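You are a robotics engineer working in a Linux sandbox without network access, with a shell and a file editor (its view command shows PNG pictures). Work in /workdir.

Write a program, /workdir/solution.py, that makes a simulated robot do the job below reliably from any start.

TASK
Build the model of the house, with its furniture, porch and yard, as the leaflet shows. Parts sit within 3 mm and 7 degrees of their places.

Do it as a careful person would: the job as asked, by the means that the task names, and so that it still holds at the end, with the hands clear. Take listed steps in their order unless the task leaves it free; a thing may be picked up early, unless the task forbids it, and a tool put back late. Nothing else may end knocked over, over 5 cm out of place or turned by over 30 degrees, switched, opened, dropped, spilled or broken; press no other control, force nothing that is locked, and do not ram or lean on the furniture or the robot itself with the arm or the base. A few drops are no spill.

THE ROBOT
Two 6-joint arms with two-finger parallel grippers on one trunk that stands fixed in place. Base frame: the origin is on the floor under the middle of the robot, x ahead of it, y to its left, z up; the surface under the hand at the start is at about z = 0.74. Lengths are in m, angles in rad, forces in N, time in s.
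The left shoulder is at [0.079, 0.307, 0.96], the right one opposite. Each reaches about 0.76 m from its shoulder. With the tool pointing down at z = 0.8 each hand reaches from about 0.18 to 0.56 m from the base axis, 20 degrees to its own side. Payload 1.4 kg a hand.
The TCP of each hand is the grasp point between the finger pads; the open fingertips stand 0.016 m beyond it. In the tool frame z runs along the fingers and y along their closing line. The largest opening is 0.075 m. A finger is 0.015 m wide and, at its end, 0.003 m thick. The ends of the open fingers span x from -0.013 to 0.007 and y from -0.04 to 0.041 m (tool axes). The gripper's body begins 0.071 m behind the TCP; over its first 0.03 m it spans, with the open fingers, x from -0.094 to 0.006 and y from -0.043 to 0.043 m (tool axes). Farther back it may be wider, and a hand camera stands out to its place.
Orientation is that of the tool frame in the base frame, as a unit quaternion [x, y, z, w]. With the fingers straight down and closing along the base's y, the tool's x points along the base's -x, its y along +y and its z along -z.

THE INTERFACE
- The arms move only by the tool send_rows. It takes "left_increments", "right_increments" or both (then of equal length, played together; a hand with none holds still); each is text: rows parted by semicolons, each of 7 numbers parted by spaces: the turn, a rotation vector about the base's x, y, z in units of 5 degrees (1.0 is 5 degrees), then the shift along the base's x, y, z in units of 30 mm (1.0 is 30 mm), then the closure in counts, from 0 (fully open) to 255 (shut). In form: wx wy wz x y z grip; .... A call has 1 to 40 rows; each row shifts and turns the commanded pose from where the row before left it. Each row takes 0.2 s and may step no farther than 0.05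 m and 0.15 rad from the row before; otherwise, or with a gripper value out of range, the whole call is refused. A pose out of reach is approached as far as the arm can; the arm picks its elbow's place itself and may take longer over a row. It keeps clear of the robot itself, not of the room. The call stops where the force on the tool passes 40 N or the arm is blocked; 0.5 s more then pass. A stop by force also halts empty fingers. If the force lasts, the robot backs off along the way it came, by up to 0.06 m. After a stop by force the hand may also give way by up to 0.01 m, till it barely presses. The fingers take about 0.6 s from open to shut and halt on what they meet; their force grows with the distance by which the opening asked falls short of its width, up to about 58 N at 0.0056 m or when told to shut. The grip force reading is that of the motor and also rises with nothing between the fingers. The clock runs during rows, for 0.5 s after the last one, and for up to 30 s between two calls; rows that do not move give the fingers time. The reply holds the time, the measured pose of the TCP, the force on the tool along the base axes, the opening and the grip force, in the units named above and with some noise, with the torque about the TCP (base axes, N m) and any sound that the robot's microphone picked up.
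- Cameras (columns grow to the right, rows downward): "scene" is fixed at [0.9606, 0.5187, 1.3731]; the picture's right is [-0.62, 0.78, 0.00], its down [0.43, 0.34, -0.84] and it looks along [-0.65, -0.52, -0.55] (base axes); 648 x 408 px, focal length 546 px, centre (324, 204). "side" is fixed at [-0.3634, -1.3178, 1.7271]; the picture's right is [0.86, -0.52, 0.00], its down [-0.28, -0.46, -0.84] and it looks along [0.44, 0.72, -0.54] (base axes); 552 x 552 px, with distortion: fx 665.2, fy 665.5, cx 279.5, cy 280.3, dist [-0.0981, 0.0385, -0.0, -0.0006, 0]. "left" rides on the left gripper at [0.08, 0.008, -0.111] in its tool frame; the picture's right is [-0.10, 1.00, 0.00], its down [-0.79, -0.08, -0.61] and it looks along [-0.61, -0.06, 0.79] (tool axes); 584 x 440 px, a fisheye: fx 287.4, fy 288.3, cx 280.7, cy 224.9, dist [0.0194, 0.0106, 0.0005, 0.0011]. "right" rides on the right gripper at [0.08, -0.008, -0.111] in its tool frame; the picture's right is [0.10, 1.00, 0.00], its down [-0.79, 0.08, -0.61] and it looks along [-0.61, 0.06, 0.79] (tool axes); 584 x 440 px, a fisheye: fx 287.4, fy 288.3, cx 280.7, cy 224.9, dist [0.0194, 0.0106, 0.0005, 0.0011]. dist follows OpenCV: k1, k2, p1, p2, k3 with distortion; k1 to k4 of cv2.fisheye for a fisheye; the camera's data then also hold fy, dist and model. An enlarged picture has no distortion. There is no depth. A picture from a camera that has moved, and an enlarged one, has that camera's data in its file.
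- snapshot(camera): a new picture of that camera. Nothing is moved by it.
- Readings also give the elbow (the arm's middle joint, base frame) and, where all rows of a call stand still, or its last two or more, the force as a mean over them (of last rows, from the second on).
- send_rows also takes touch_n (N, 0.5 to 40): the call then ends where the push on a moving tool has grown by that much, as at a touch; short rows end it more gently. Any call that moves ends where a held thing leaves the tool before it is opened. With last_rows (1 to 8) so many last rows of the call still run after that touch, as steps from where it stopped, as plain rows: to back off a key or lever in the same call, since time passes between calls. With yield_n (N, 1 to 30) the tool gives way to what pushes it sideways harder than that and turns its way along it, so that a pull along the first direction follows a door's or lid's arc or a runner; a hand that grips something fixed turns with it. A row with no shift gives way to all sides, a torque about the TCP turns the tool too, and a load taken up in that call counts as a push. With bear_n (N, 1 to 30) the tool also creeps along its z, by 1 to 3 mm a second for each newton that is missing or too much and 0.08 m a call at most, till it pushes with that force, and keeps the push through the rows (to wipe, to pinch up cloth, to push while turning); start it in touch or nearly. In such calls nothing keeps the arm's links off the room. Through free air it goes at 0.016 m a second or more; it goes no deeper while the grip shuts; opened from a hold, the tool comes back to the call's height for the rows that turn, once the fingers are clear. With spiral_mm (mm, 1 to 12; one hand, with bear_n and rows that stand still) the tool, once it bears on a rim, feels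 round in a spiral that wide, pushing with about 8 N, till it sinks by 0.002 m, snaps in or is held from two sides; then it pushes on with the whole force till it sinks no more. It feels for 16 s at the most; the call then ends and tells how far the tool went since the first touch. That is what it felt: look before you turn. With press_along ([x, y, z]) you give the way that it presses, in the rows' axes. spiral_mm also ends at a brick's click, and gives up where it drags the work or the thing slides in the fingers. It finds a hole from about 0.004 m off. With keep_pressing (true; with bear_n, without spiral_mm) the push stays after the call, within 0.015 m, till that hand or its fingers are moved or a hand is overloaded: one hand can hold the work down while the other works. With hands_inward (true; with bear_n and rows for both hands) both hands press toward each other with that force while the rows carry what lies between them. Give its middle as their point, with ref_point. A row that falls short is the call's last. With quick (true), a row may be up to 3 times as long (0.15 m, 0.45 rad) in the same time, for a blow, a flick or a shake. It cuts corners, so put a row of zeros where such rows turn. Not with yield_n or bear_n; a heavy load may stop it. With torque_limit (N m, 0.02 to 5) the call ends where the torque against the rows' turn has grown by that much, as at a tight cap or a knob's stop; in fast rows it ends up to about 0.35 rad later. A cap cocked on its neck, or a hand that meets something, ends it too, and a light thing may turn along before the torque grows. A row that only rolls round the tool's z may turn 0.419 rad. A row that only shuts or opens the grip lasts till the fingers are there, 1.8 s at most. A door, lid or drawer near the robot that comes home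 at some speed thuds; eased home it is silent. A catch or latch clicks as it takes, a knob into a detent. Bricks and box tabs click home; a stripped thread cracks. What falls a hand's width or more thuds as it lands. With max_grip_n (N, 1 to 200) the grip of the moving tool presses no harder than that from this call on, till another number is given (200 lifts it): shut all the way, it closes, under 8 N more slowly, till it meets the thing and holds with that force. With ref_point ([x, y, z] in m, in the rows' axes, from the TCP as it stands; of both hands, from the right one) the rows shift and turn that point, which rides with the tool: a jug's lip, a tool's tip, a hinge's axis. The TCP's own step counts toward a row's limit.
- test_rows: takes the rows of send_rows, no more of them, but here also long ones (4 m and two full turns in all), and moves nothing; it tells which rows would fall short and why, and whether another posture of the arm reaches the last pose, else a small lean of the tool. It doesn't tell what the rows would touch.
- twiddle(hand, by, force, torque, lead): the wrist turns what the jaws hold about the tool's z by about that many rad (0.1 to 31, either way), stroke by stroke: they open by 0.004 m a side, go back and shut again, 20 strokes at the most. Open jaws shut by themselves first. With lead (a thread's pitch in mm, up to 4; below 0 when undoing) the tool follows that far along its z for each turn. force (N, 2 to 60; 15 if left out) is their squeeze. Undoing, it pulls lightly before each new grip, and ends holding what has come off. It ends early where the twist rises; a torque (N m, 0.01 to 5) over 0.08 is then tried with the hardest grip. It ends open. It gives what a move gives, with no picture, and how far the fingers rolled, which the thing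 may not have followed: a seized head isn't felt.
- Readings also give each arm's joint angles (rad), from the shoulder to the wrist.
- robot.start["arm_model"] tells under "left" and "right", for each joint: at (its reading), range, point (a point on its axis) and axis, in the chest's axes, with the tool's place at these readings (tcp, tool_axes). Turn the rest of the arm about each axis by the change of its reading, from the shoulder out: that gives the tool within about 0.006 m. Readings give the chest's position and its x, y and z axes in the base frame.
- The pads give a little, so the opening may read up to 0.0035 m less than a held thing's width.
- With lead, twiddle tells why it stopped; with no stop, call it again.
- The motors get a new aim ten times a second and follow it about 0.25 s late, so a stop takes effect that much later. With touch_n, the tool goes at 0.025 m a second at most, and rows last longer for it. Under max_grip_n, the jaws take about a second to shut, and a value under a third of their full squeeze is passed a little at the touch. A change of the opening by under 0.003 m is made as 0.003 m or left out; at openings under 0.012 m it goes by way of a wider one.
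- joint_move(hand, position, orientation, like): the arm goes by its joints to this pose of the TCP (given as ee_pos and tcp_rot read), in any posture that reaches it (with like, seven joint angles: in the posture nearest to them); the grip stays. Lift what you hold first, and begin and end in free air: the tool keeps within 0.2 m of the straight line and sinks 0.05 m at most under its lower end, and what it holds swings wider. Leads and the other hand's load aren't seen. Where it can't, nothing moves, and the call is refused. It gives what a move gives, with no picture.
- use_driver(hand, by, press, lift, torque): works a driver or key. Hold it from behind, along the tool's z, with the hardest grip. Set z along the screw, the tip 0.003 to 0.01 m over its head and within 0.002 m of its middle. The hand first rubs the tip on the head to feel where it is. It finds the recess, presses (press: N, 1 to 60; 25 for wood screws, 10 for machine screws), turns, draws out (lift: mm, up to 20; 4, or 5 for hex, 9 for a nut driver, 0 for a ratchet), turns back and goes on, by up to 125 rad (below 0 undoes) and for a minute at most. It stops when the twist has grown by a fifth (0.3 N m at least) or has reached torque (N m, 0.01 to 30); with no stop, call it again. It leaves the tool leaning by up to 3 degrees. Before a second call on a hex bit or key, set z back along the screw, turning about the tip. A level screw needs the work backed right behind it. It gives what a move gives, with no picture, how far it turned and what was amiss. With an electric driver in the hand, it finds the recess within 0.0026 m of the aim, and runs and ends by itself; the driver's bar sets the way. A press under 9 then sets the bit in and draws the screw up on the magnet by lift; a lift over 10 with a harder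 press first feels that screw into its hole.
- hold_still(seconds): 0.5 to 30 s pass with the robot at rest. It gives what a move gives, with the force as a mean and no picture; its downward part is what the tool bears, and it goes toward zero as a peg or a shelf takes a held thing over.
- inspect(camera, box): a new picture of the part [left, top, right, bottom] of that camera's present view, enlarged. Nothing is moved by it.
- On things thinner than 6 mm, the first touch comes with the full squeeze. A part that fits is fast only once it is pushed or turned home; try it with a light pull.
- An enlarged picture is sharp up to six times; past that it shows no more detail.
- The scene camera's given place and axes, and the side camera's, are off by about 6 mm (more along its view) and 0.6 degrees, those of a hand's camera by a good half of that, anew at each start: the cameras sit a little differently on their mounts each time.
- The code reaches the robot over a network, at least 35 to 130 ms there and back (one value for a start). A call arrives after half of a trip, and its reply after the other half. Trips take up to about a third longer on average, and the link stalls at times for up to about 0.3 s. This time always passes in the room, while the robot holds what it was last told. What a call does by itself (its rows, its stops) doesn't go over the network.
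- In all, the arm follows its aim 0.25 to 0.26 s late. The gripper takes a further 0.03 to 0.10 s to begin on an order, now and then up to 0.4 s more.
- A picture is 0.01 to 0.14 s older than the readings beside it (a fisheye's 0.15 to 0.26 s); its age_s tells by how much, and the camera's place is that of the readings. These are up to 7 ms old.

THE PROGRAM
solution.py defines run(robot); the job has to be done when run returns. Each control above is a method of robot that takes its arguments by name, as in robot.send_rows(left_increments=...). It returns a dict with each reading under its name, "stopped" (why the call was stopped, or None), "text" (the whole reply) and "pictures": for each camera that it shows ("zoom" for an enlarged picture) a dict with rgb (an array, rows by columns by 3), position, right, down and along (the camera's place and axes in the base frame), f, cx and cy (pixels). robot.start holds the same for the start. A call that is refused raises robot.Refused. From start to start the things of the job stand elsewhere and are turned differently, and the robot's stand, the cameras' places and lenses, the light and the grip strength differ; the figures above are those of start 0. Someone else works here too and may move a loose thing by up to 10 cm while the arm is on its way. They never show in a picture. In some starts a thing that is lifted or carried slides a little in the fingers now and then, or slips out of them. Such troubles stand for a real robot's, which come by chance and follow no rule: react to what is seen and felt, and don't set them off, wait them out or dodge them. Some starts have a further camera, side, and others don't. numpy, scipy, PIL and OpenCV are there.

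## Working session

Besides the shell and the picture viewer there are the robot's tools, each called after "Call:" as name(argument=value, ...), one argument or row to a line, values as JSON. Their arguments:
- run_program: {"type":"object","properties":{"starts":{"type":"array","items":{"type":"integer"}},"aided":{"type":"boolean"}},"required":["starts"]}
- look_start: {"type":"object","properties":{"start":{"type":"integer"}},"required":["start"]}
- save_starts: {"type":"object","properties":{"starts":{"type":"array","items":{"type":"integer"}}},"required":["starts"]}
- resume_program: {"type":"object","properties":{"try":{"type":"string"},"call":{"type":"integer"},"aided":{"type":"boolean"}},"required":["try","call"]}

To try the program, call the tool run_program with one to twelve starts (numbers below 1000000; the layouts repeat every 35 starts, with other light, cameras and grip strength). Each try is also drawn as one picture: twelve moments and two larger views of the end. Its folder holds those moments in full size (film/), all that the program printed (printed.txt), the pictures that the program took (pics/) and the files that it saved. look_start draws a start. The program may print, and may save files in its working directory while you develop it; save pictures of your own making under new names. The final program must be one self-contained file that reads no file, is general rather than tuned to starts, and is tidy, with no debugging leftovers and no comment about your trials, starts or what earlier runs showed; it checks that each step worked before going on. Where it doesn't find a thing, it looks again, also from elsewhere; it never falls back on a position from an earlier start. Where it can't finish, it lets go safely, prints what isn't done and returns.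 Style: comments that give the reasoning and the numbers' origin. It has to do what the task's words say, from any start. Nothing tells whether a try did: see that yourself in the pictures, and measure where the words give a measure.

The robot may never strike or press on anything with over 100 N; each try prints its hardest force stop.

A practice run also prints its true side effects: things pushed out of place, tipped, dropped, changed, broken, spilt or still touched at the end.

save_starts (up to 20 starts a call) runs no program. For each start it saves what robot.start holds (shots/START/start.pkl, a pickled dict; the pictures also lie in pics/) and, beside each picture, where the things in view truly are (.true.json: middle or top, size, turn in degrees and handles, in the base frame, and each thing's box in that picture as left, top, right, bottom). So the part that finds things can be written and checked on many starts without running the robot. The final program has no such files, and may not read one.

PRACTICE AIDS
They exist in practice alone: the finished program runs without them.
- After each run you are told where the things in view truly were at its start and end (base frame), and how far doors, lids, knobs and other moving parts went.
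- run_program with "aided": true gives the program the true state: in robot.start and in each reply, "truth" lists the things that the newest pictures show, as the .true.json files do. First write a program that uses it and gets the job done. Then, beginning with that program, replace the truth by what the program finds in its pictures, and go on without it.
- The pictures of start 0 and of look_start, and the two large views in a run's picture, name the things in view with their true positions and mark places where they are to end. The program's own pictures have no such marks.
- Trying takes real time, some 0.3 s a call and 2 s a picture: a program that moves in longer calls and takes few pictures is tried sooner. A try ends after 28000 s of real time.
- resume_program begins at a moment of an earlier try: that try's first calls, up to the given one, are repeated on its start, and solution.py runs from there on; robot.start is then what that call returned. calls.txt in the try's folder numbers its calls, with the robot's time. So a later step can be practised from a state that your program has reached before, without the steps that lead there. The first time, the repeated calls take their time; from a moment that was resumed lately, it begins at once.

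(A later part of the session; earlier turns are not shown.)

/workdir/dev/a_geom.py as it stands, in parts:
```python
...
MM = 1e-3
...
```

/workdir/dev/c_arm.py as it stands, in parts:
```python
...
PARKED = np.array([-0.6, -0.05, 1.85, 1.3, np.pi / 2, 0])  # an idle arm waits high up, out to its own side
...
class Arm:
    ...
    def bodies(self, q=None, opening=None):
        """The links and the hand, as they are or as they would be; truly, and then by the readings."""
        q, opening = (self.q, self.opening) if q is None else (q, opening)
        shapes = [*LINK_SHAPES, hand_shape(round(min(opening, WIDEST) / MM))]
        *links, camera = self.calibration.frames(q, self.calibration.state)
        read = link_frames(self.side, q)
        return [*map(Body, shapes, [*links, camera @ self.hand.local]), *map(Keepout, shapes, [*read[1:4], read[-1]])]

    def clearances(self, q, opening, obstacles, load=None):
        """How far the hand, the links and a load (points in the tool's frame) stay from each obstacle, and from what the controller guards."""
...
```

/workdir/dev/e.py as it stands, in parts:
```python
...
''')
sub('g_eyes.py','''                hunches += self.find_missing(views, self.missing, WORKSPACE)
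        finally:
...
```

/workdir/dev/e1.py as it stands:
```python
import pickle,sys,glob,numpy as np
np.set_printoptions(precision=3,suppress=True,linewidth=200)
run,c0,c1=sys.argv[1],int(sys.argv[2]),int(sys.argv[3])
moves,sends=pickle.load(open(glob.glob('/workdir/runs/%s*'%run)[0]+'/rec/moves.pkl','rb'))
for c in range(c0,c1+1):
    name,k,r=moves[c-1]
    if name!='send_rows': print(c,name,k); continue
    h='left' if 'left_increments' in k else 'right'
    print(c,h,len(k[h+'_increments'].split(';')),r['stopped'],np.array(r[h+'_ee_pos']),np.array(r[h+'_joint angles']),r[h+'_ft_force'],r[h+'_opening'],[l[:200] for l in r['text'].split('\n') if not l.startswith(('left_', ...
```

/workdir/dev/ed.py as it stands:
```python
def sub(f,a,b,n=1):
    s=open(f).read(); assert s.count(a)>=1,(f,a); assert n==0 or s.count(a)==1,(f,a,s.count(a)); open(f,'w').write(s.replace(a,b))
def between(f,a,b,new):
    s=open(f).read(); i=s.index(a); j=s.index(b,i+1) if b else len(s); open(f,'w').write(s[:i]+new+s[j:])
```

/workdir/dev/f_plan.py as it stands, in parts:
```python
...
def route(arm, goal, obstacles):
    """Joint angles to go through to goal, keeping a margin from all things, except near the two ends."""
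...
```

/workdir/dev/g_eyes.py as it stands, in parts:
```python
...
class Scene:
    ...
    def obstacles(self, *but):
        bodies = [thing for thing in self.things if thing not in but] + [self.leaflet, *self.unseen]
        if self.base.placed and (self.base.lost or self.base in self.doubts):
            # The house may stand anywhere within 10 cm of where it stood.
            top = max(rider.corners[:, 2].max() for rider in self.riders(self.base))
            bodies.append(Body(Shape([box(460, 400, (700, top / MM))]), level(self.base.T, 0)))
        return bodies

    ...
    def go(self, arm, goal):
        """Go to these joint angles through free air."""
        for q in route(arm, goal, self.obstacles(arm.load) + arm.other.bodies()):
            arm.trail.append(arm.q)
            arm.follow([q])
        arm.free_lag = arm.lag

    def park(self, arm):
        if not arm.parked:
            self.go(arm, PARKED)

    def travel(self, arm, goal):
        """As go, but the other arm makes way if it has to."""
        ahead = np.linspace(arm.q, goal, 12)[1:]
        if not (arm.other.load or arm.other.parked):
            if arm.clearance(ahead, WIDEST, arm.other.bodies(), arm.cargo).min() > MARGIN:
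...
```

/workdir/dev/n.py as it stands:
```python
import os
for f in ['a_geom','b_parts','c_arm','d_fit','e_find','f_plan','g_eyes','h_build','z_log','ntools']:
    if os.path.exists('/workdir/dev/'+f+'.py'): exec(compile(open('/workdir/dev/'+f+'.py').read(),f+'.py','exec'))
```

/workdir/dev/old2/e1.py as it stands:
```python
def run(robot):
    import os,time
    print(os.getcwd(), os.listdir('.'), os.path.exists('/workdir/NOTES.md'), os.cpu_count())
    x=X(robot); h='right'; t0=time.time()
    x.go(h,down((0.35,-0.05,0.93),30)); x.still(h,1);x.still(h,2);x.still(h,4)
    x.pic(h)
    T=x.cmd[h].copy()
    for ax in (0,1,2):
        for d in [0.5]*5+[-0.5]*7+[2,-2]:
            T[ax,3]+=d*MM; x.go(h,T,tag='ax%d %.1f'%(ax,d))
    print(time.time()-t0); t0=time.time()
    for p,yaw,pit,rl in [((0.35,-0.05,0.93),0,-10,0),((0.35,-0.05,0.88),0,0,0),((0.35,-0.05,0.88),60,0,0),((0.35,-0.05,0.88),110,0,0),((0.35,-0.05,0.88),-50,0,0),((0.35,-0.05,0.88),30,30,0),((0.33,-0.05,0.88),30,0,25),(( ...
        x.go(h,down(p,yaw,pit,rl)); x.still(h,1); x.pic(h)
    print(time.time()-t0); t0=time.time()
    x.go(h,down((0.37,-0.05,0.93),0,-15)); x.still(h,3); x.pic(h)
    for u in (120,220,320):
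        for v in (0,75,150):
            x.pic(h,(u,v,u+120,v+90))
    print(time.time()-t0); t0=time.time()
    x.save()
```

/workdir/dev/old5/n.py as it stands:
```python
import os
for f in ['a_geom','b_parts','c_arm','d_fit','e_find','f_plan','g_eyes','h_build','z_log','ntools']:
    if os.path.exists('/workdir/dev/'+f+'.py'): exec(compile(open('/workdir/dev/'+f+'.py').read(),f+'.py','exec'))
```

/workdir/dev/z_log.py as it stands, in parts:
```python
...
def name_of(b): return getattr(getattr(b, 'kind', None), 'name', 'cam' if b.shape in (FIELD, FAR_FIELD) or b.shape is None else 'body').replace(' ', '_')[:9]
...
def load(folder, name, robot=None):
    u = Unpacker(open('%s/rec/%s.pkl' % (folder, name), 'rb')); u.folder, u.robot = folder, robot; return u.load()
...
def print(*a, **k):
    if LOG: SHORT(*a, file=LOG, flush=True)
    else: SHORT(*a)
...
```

View /workdir/v/ends.png

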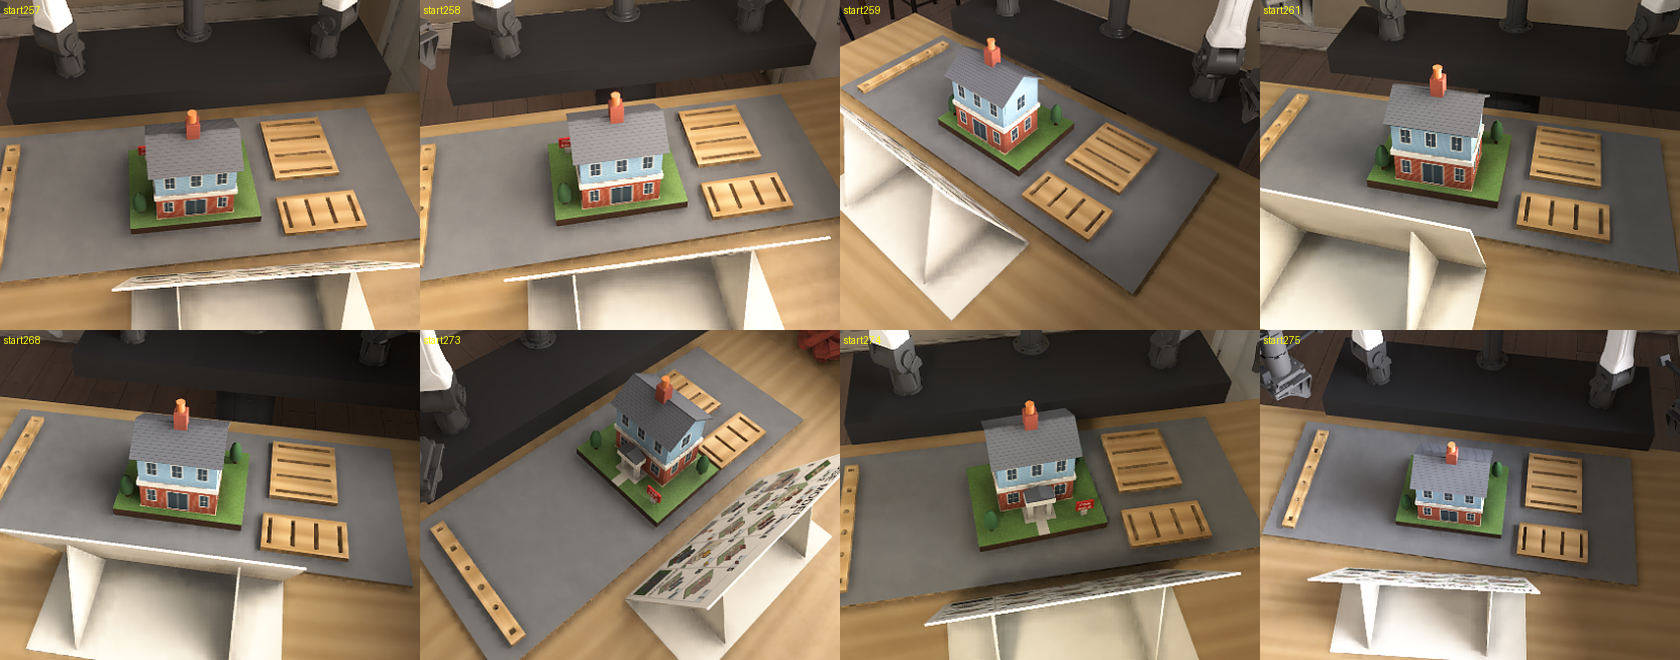

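```bash
cd /workdir/dev; cat d3.py; python3 e1.py 039_start259 730 746 | cut -c1-150; cat > l5.py <<'E'
from n import *
b=load('/workdir/runs/039_start259','s0734')
left,right=b.arms
print(left.q,right.q,left.opening,right.opening)
obs=b.obstacles(None)+left.bodies()
names=[name_of(o) if hasattr(o,'kind') else type(o).__name__ for o in obs]
ends=np.array([right.q,PARKED])
room=right.clearances(ends,right.opening,obs)
print(room.shape,np.sort(room[0])[:8]/MM,np.sort(room[1])[:5]/MM, np.argsort(room[0])[:8], len(obs), names)
for i in range(6):
    t=time.time()
    try: r=route(right,PARKED,obs); print('right ok',len(r),time.time()-t)
    except NoWay as e: print(e,time.time()-t)
obs=b.obstacles(None)+right.bodies()
for i in range(3):
    t=time.time()
    try: r=route(left,PARKED,obs); print('left ok',len(r),time.time()-t)
    except NoWay as e: print(e,time.time()-t)
E
python3 l5.py
```

```text
exec(open('n.py').read())
sc=load(glob.glob('/workdir/runs/'+sys.argv[1])[0],'s%04d'%int(sys.argv[2]))
if sc.held: sc.held.failures=0
if len(sys.argv)>4: o=sc.arms[int(sys.argv[4])]; o.q=PARKED.copy(); o.update()
class Done(Exception): pass
def nm(b):
    return name_of(b) if hasattr(b,'kind') else type(b).__name__+str(np.round(b.middle*1e3))
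def go(arm, goal):
    obs=sc.obstacles(arm.load)+arm.other.bodies()
    print(arm.name,'from',arm.q.round(2),'to',np.round(goal,2),'other',arm.other.q.round(2), 'open',arm.opening,arm.grip, 'wary', arm.wary)
    op=arm.opening if arm.load else max(arm.opening, WIDEST*(1-arm.grip/255))
    for q in (arm.q,goal):
        c=[(arm.clearances(q[None],op,[o],arm.cargo)[0]*1e3).round(1) for o in obs]
        print(' room',[(nm(o),x.tolist()) for o,x in sorted(zip(obs,c),key=lambda a:a[1].min())[:3]], 'tcp',(arm.tool(q)[:3,3]*1e3).round(), 'slack %.2f'%slack(q))
    t=time.time()
    try: print(' legs',len(route(arm,goal,obs)), '%.1fs'%(time.time()-t))
    except NoWay: print(' noway %.1fs'%(time.time()-t))
    raise Done
sc.go=go
for k in range(int(sys.argv[3])):
    try: sc.advance(sc.seats[len(sc.done)])
    except (Trouble,Done) as e: print(e)
730 left 2 None [ 0.327 -0.041  0.898] [ 0.916  0.712  0.     1.164  1.169  1.431 -0.67 ] [-1.5, 0.6, -1.1] 0.0303 ["left joints allow a turn about th
731 left 11 None [ 0.326 -0.033  0.945] [ 0.906  0.679  0.     1.037  1.33   1.426 -0.682] [-1.3, 0.8, -1.0] 0.0303 ["left joints allow a turn about t
732 inspect {'camera': 'left', 'box': [125, 0, 424, 299]}
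733 inspect {'camera': 'right', 'box': [145, 3, 405, 262]}
734 left 2 None [ 0.326 -0.033  0.945] [ 0.906  0.677  0.     1.038  1.328  1.426 -0.682] [0.8, -1.5, -0.1] 0.0203 ["left joints allow a turn about th
735 left 2 None [ 0.326 -0.033  0.945] [ 0.906  0.677  0.     1.04   1.328  1.426 -0.682] [0.2, -1.7, 0.5] 0.0203 ["left joints allow a turn about the
736 left 2 None [ 0.326 -0.033  0.945] [ 0.906  0.675  0.     1.04   1.328  1.426 -0.682] [0.6, -1.9, 0.8] 0.0203 ["left joints allow a turn about the
737 left 2 None [ 0.326 -0.033  0.945] [ 0.906  0.675  0.     1.04   1.328  1.426 -0.682] [0.7, -1.9, 0.6] 0.0203 ["left joints allow a turn about the
738 left 2 None [ 0.326 -0.033  0.945] [ 0.906  0.675  0.     1.04   1.328  1.426 -0.682] [1.4, -1.9, 0.6] 0.0203 ["left joints allow a turn about the
739 left 2 None [ 0.326 -0.033  0.945] [ 0.906  0.674  0.     1.042  1.328  1.426 -0.682] [1.2, -1.4, 0.5] 0.0203 ["left joints allow a turn about the
740 left 2 None [ 0.326 -0.032  0.946] [ 0.904  0.674  0.     1.042  1.326  1.426 -0.682] [0.8, -1.2, -0.3] 0.0203 ["left joints allow a turn about th
741 left 2 None [ 0.326 -0.032  0.946] [ 0.904  0.674  0.     1.042  1.326  1.426 -0.682] [0.1, -0.8, 0.9] 0.0203 ["left joints allow a turn about the
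742 left 2 None [ 0.326 -0.033  0.946] [ 0.904  0.674  0.     1.042  1.326  1.428 -0.682] [1.3, -0.8, -0.5] 0.0203 ["left joints allow a turn about th
743 left 2 None [ 0.326 -0.033  0.946] [ 0.904  0.672  0.     1.042  1.326  1.428 -0.682] [0.7, -1.1, 0.7] 0.0203 ["left joints allow a turn about the
744 right 25 None [ 0.184 -0.16   1.031] [ 1.157 -0.634  0.     2.114  1.267  2.15   1.19 ] [-0.5, 0.5, -1.2] 0.0467 ["right joints allow a turn about
745 right 39 None [ 0.249 -0.424  0.983] [-0.581 -0.035  0.     1.843  1.304  1.576  0.021] [-0.6, 1.5, 0.6] 0.0467 ["right joints allow a turn about 
746 left 40 None [0.207 0.23  0.858] [ 0.332 -0.349  0.     2.592  0.827  1.216 -1.253] [3.9, 0.8, 2.3] 0.0203 ["left joints allow a turn about the to
[ 0.906  0.677  1.038  1.328  1.426 -0.682] [ 1.496 -0.394  2.65   0.332  2.618  1.712] 0.0203 0.0467
(2, 73) [25.793 31.432 34.395 35.625 39.856 40.    40.    40.   ] [40. 40. 40. 40. 40.] [67 28 64 27 63  5  4  0] 32 ['Body', 'mat', 'lawn_base', 'sofa', 'table', 'doorway_w', 'long_bric', 'short_bri', 'short_bri', 'column', 'column', 'porch_roo', 'sign', 'tree', 'tree', 'upper_flo', 'bed', 'long_blue', 'long_blue', 'short_blu', 'short_blu', 'roof', 'chimney_p', 'Body', 'Body', 'Body', 'Body', 'Body', 'Keepout', 'Keepout', 'Keepout', 'Keepout']
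the right arm has no free way 8.115868330001831
the right arm has no free way 8.222909688949585
the right arm has no free way 9.166728734970093
right ok 2 9.924771785736084
the right arm has no free way 10.401307821273804
the right arm has no free way 8.389987230300903
left ok 1 0.01712489128112793
left ok 1 0.014727115631103516
left ok 1 0.014758110046386719
```

```bash
cd /workdir/dev; cat > /tmp/p.py <<'E'
import sys; sys.path.insert(0,'/workdir/dev')
from ed import *
sub('g_eyes.py',"""    def park(self, arm):
        if not arm.parked:
            self.go(arm, PARKED)
""","""    def park(self, arm):
        if not arm.parked:
            try:
                self.go(arm, PARKED)
            except NoWay:  # the other arm may have reached over it
                self.go(arm.other, PARKED)
                self.go(arm, PARKED)
""")
E
python3 /tmp/p.py; cat a_geom.py
```

```text
"""Builds the model house as its leaflet shows.

The arms' readings are off by millimetres and degrees, and the holes leave about 1 mm. So models of
the parts are fitted to the edges in the pictures; that tells where the parts are and, from the lawn
base, where each hand truly is. A part is carried over its seat, measured against it by the hands'
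cameras, and threaded in. Every move is chosen afresh from what was last seen, so a part that was
moved, has slipped or sits badly is found again and put right.
"""
import contextlib
import functools
import itertools

import cv2
import numpy as np
from scipy.optimize import linear_sum_assignment
from scipy.sparse.csgraph import dijkstra
from scipy.spatial import ConvexHull
from scipy.spatial.transform import Rotation

MM = 1e-3
DEG = np.pi / 180
X, Y, Z = np.eye(3)
RANDOM = np.random.default_rng(0)


class Trouble(Exception):
    """A step didn't work out; the builder takes stock and tries again."""


class NoWay(Trouble):
    """A move couldn't be planned; nothing has moved."""


class Stopped(Trouble):
    """An arm didn't get to the end of its move."""

    def __init__(self, arm, reason):
        super().__init__(f'the {arm.name} arm stopped: {reason}')
        self.arm = arm


# ----------------------------------------------------------------------------------------------
# Poses are 4 x 4 matrices, or stacks of them. A change of pose is six numbers: a turn, a shift.
# ----------------------------------------------------------------------------------------------

def turn(vector):
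    vector = np.array(vector, float)
    if vector.ndim == 1:
        return cv2.Rodrigues(vector)[0]
    return Rotation.from_rotvec(vector.reshape(-1, 3)).as_matrix().reshape(*vector.shape, 3)


def about(axis, radians):
    """The rotation about x, y or z (0, 1, 2)."""
    i, j = (axis + 1) % 3, (axis + 2) % 3
    R = np.zeros(np.shape(radians) + (3, 3))
    R[..., axis, axis] = 1
    R[..., i, i] = R[..., j, j] = np.cos(radians)
    R[..., j, i] = np.sin(radians)
    R[..., i, j] = -R[..., j, i]
    return R


def pose(R=np.eye(3), p=(0, 0, 0)):
    T = np.zeros(np.broadcast_shapes(np.shape(R)[:-2], np.shape(p)[:-1]) + (4, 4))
    T[..., :3, :3], T[..., :3, 3], T[..., 3, 3] = R, p, 1
    return T


def at(x=0, y=0, z=0, yaw=0):
    """An upright pose from millimetres and degrees."""
    return pose(about(2, np.multiply(yaw, DEG)), np.stack(np.broadcast_arrays(x, y, z), -1) * MM)


def inv(T):
    R = T[..., :3, :3].swapaxes(-1, -2)
    return pose(R, -(R @ T[..., :3, 3:])[..., 0])


def apply(T, points):
    points = np.asarray(points)
    if points.ndim == 1:
        return T[..., :3, :3] @ points + T[..., :3, 3]
    return points @ T[..., :3, :3].swapaxes(-1, -2) + T[..., None, :3, 3]


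def shifted(T, shift):
    return pose(T[..., :3, :3], T[..., :3, 3] + shift)


def nudged(T, change):
    """T turned about its own origin and shifted, both in the outer axes."""
    return pose(turn(change[..., :3]) @ T[..., :3, :3], T[..., :3, 3] + change[..., 3:])


def difference(T, origin):
    """The change that nudges origin to T."""
    R = T[..., :3, :3] @ origin[..., :3, :3].swapaxes(-1, -2)
    turns = Rotation.from_matrix(R.reshape(-1, 3, 3)).as_rotvec().reshape(R.shape[:-1])
    return np.concatenate([turns, T[..., :3, 3] - origin[..., :3, 3]], -1)


def length(v):
    return np.sqrt(np.einsum('...i,...i', v, v))


def unit(v):
    return v / np.maximum(length(v), 1e-12)[..., None]


def angle(a, b):
    return np.arccos(np.clip((a * b).sum(-1), -1, 1))


def six(turn_deg, shift_mm):
    """Sizes for a change of pose, each given once for all axes or three times."""
    return np.r_[np.broadcast_to(turn_deg, 3) * DEG, np.broadcast_to(shift_mm, 3) * MM]


def spread(turn_deg, shift_mm, lever=np.zeros(3)):
    """The covariance of a pose from its standard deviations about a pivot; lever leads from there to its origin."""
    A = np.eye(6)
    A[3:, :3] = np.cross(np.eye(3), lever).T
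    return A @ np.diag(six(turn_deg, shift_mm) ** 2) @ A.T


def scattered(T, covariance, count):
    """T itself, and poses drawn at random about it."""
    return nudged(T, RANDOM.multivariate_normal(np.zeros(6), covariance, count) * (np.arange(count) > 0)[:, None])


# ----------------------------------------------------------------------------------------------
# Shapes: unions of convex solids plus painted lines. They are written in mm and kept in metres.
# ----------------------------------------------------------------------------------------------

class Solid:
    """The convex hull of some points, in one colour."""

    def __init__(self, points, colour=None):
        points = np.array(points, float) * MM
        hull = ConvexHull(points)
        same = np.abs(hull.equations[:, None] - hull.equations).max(2) < 1e-6
        first, face_of = np.unique(same.argmax(1), return_inverse=True)
        self.colour = colour
        self.planes = hull.equations[first]
        self.corners = points[hull.vertices]
        self.triangles = points[hull.simplices]
        self.edges = [(*points[list({*hull.simplices[i]} & {*hull.simplices[j]})], *self.planes[face_of[[i, j]], :3])
                      for i, neighbours in enumerate(hull.neighbors) for j in neighbours
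                      if j > i and face_of[i] != face_of[j]]


def rectangle(x, y, z, centre=(0, 0)):
    return [(centre[0] + a * x / 2, centre[1] + b * y / 2, z) for a, b in ((-1, -1), (1, -1), (1, 1), (-1, 1))]


def circle(diameter, z, centre=(0, 0), n=16):
    angles = np.arange(n) * 2 * np.pi / n
    return [(centre[0] + diameter / 2 * np.cos(a), centre[1] + diameter / 2 * np.sin(a), z) for a in angles]


def box(x, y, z, colour=None):
    """A box from its two ends along each axis; a single number is a width about zero."""
    spans = [(-s / 2, s / 2) if np.isscalar(s) else s for s in (x, y, z)]
    return Solid(list(itertools.product(*spans)), colour)


def lathe(rings, colour=None, centre=(0, 0), n=16):
    """A round solid from its (diameter, height) pairs."""
    return Solid([p for diameter, z in rings for p in circle(diameter, z, centre, n)], colour)


def outline(points, normal=Z, closed=True):
    """Painted lines or the rim of a hole, on a face with this normal."""
    points = np.array(points, float) * MM
    ends = zip(points, np.roll(points, -1, 0)) if closed else itertools.pairwise(points)
    return [(a, b, normal, normal) for a, b in ends]


class Shape:
    """patches are (low corner, high corner, colour): boxes within which the surface is painted over."""

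    def __init__(self, solids, lines=(), patches=()):
        self.solids, self.patches = solids, patches
        self.corners = np.vstack([s.corners for s in solids])
        self.low, self.high = self.corners.min(0), self.corners.max(0)
        self.middle = (self.low + self.high) / 2
        self.radius = length(self.corners - self.middle).max()
        self.planes = np.vstack([s.planes for s in solids])
        self.first = np.cumsum([0] + [len(s.planes) for s in solids[:-1]])
        edges = [e for s in solids for e in s.edges]
        self.edges = np.array(edges + list(lines))
        self.painted = np.arange(len(self.edges)) >= len(edges)

    def distance(self, points):
        """Signed distance of points; beyond corners it is on the small, safe side."""
        if len(points) > 4000:  # in batches, to spare the memory
            return np.concatenate([self.distance(batch) for batch in np.array_split(points, len(points) // 4000 + 1)])
        heights = self.planes[:, :3] @ points.T + self.planes[:, 3:]
        return np.min([part.max(0) for part in np.split(heights, self.first[1:])], 0)

    def cast(self, origin, rays):
        """Where origin + t * ray first meets the shape: t, or inf for a miss."""
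        slope = rays @ self.planes[:, :3].T
        slope[np.abs(slope) < 1e-12] = 1e-12
        t = -(self.planes[:, :3] @ origin + self.planes[:, 3]) / slope
        enter = np.maximum.reduceat(np.where(slope < 0, t, -np.inf), self.first, axis=1)
        leave = np.minimum.reduceat(np.where(slope > 0, t, np.inf), self.first, axis=1)
        return np.where((enter > leave) | (enter < 0), np.inf, enter).min(1)

    def colours(self, points):
        """The name of the colour at each of these points of the surface."""
        heights = np.maximum.reduceat(points @ self.planes[:, :3].T + self.planes[:, 3], self.first, axis=1)
        names = np.array([s.colour for s in self.solids], object)[np.abs(heights).argmin(1)]
        for low, high, colour in self.patches:
            names[np.all((points / MM > low) & (points / MM < high), 1)] = colour
        return names

    @functools.cache
    def edge_samples(self, spacing):
        """Points along the edges: place, direction, and the normals of the two faces that meet there."""
        a, b = self.edges[:, 0], self.edges[:, 1]
        count = np.round(length(b - a) / spacing).astype(int).clip(length(b - a) > 0.3 * spacing, None)
        which = np.repeat(np.arange(len(a)), count)
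        along = np.concatenate([(np.arange(n) + 0.5) / max(n, 1) for n in count])
        points = a[which] + along[:, None] * (b - a)[which]
        n1, n2, painted = self.edges[which, 2], self.edges[which, 3], self.painted[which]
        keep, normals = np.ones(len(points), bool), []
        for n, m in ((n1, n2), (n2, n1)):
            beyond, off = 0.2 * MM * unit(m - n * (m * n).sum(1, keepdims=True)), 0.05 * MM * n
            # Where two solids join flush there is no edge to be seen: the face runs on beyond it.
            keep &= (self.distance(points + beyond - off) > 0) | (self.distance(points + beyond + off) < 0)
            # A face that is covered by another solid leaves the edge a mere line on the other face.
            normals.append(np.where(self.distance(points - beyond + off)[:, None] < 0, m, n))
        keep |= painted | (self.colours(points + 0.1 * MM * n1) != self.colours(points - 0.1 * MM * (n1 + n2)))
        return tuple(v[keep] for v in (points, unit(b - a)[which], *normals))

    def seen_edges(self, eye, spacing):
        """The edge points that show from eye, were nothing in the way: place and direction; a foreshortened edge has fewer."""
        points, along, n1, n2 = self.edge_samples(2.0 ** np.round(np.log2(spacing)))
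        sight = unit(eye - points)
        c1, c2 = (n1 * sight).sum(1), (n2 * sight).sum(1)
        shortening = length(np.cross(along, sight))
        # The facets of a round body show only as its outline. Lines on a face that is seen edge-on can't be told apart.
        facets = (1 * DEG < angle(n1, n2)) & (angle(n1, n2) < 37 * DEG)
        ok = np.where(facets, c1 * c2 < 0, np.maximum(c1, c2) > 0.15) & (shortening > 0.25)
        ok &= np.diff(np.floor(np.cumsum(shortening)), prepend=0) > 0
        ok[ok] = self.cast(eye, -sight[ok]) > length(eye - points[ok]) - 0.3 * MM
        return points[ok], along[ok] / shortening[ok, None]

    def core(self):
        """Points inside it, leaving out a peg below its origin, for holes aren't modelled."""
        points = RANDOM.uniform(self.low, self.high, (600, 3))
        return points[(self.distance(points) < 0) & (points[:, 2] > min(0, self.high[2] - 5 * MM))]

    @functools.cache
    def skin(self, spacing):
        """The corners, and points all over the surface."""
        points = []
        for a, b, c in np.vstack([s.triangles for s in self.solids]):
            n = int(np.ceil(2 * max(length(e) for e in (b - a, c - a, c - b)) / spacing))
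            i, j = np.nonzero(np.add.outer(np.arange(n + 1), np.arange(n + 1)) <= n)
            points.append(a + np.outer(i / n, b - a) + np.outer(j / n, c - a))
        points = np.vstack([self.corners] + points)
        points = points[self.distance(points) > -0.1 * MM]
        # Of each cell the point is kept that stands out most.
        points = points[np.argsort(-length(points - self.middle))]
        return points[np.unique(np.floor((points - self.middle) / spacing), axis=0, return_index=True)[1]]


class Body:
    """Something with a pose: a part, a fixture, a hand or a camera. It rides on its parent, if any."""
    lost = False  # whether it isn't known where it is

    def __init__(self, shape, local, parent=None):
        self.shape, self.local, self.parent = shape, local, parent

    @property
    def T(self):
        return self.parent.T @ self.local if self.parent else self.local

    @property
    def middle(self):
        return apply(self.T, self.shape.middle)

    @property
    def corners(self):
        return apply(self.T, self.shape.corners)

    def lineage(self):
        return [self] + (self.parent.lineage() if self.parent else [])

    def attach(self, parent, T=None):
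        """Ride on another parent from now on, standing at T or where it is."""
        T = self.T if T is None else T
        self.parent, self.local = parent, inv(parent.T) @ T if parent else T

    def cast(self, origin, rays):
        """As Shape.cast for unit rays in the outer frame; those that pass wide are sorted out first."""
        T, t = self.T, np.full(len(rays), np.inf)
        offset = apply(T, self.shape.middle) - origin
        near = offset @ offset - np.maximum(rays @ offset, 0) ** 2 < self.shape.radius ** 2
        if near.any():
            t[near] = self.shape.cast((origin - T[:3, 3]) @ T[:3, :3], rays[near] @ T[:3, :3])
        return t


def cast(bodies, origin, rays):
    """How far these unit rays get before they meet one of the bodies."""
    return np.min([np.full(len(rays), np.inf)] + [body.cast(origin, rays) for body in bodies], 0)


def near_balls(points, radii, bodies, far):
    """For each body within far of balls about these points: its number, the numbers of those balls, and their gaps."""
    flat = np.ascontiguousarray(points.reshape(-1, 3).T)
    radii = np.broadcast_to(radii, points.shape[:-1]).ravel()
    low, high = flat - (radii + far), flat + (radii + far)
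    lowest, highest = low.min(1, initial=np.inf), high.max(1, initial=-np.inf)
    for number, body in enumerate(bodies):
        T, corners = body.T, body.corners
        first, last = corners.min(0), corners.max(0)
        if np.all((lowest < last) & (highest > first)):
            near = np.flatnonzero(np.all((low < last[:, None]) & (high > first[:, None]), 0))
            yield number, near, body.shape.distance((flat[:, near].T - T[:3, 3]) @ T[:3, :3]) - radii[near]


def gaps(points, radii, bodies, far=0.02):
    """How far balls about these points stay from the bodies, told up to far."""
    result = np.full(points.size // 3, far)
    for _, near, gap in near_balls(points, radii, bodies, far):
        result[near] = np.minimum(result[near], gap)
    return result.reshape(points.shape[:-1])


def least_gaps(points, radii, bodies, far=0.04):
    """As gaps, but only the least of each row of balls, and for each body by itself."""
    result = np.full((len(bodies), len(points)), far)
    for number, near, gap in near_balls(points, radii, bodies, far):
        np.minimum.at(result[number], near // points.shape[1], gap)
    return result.T
```

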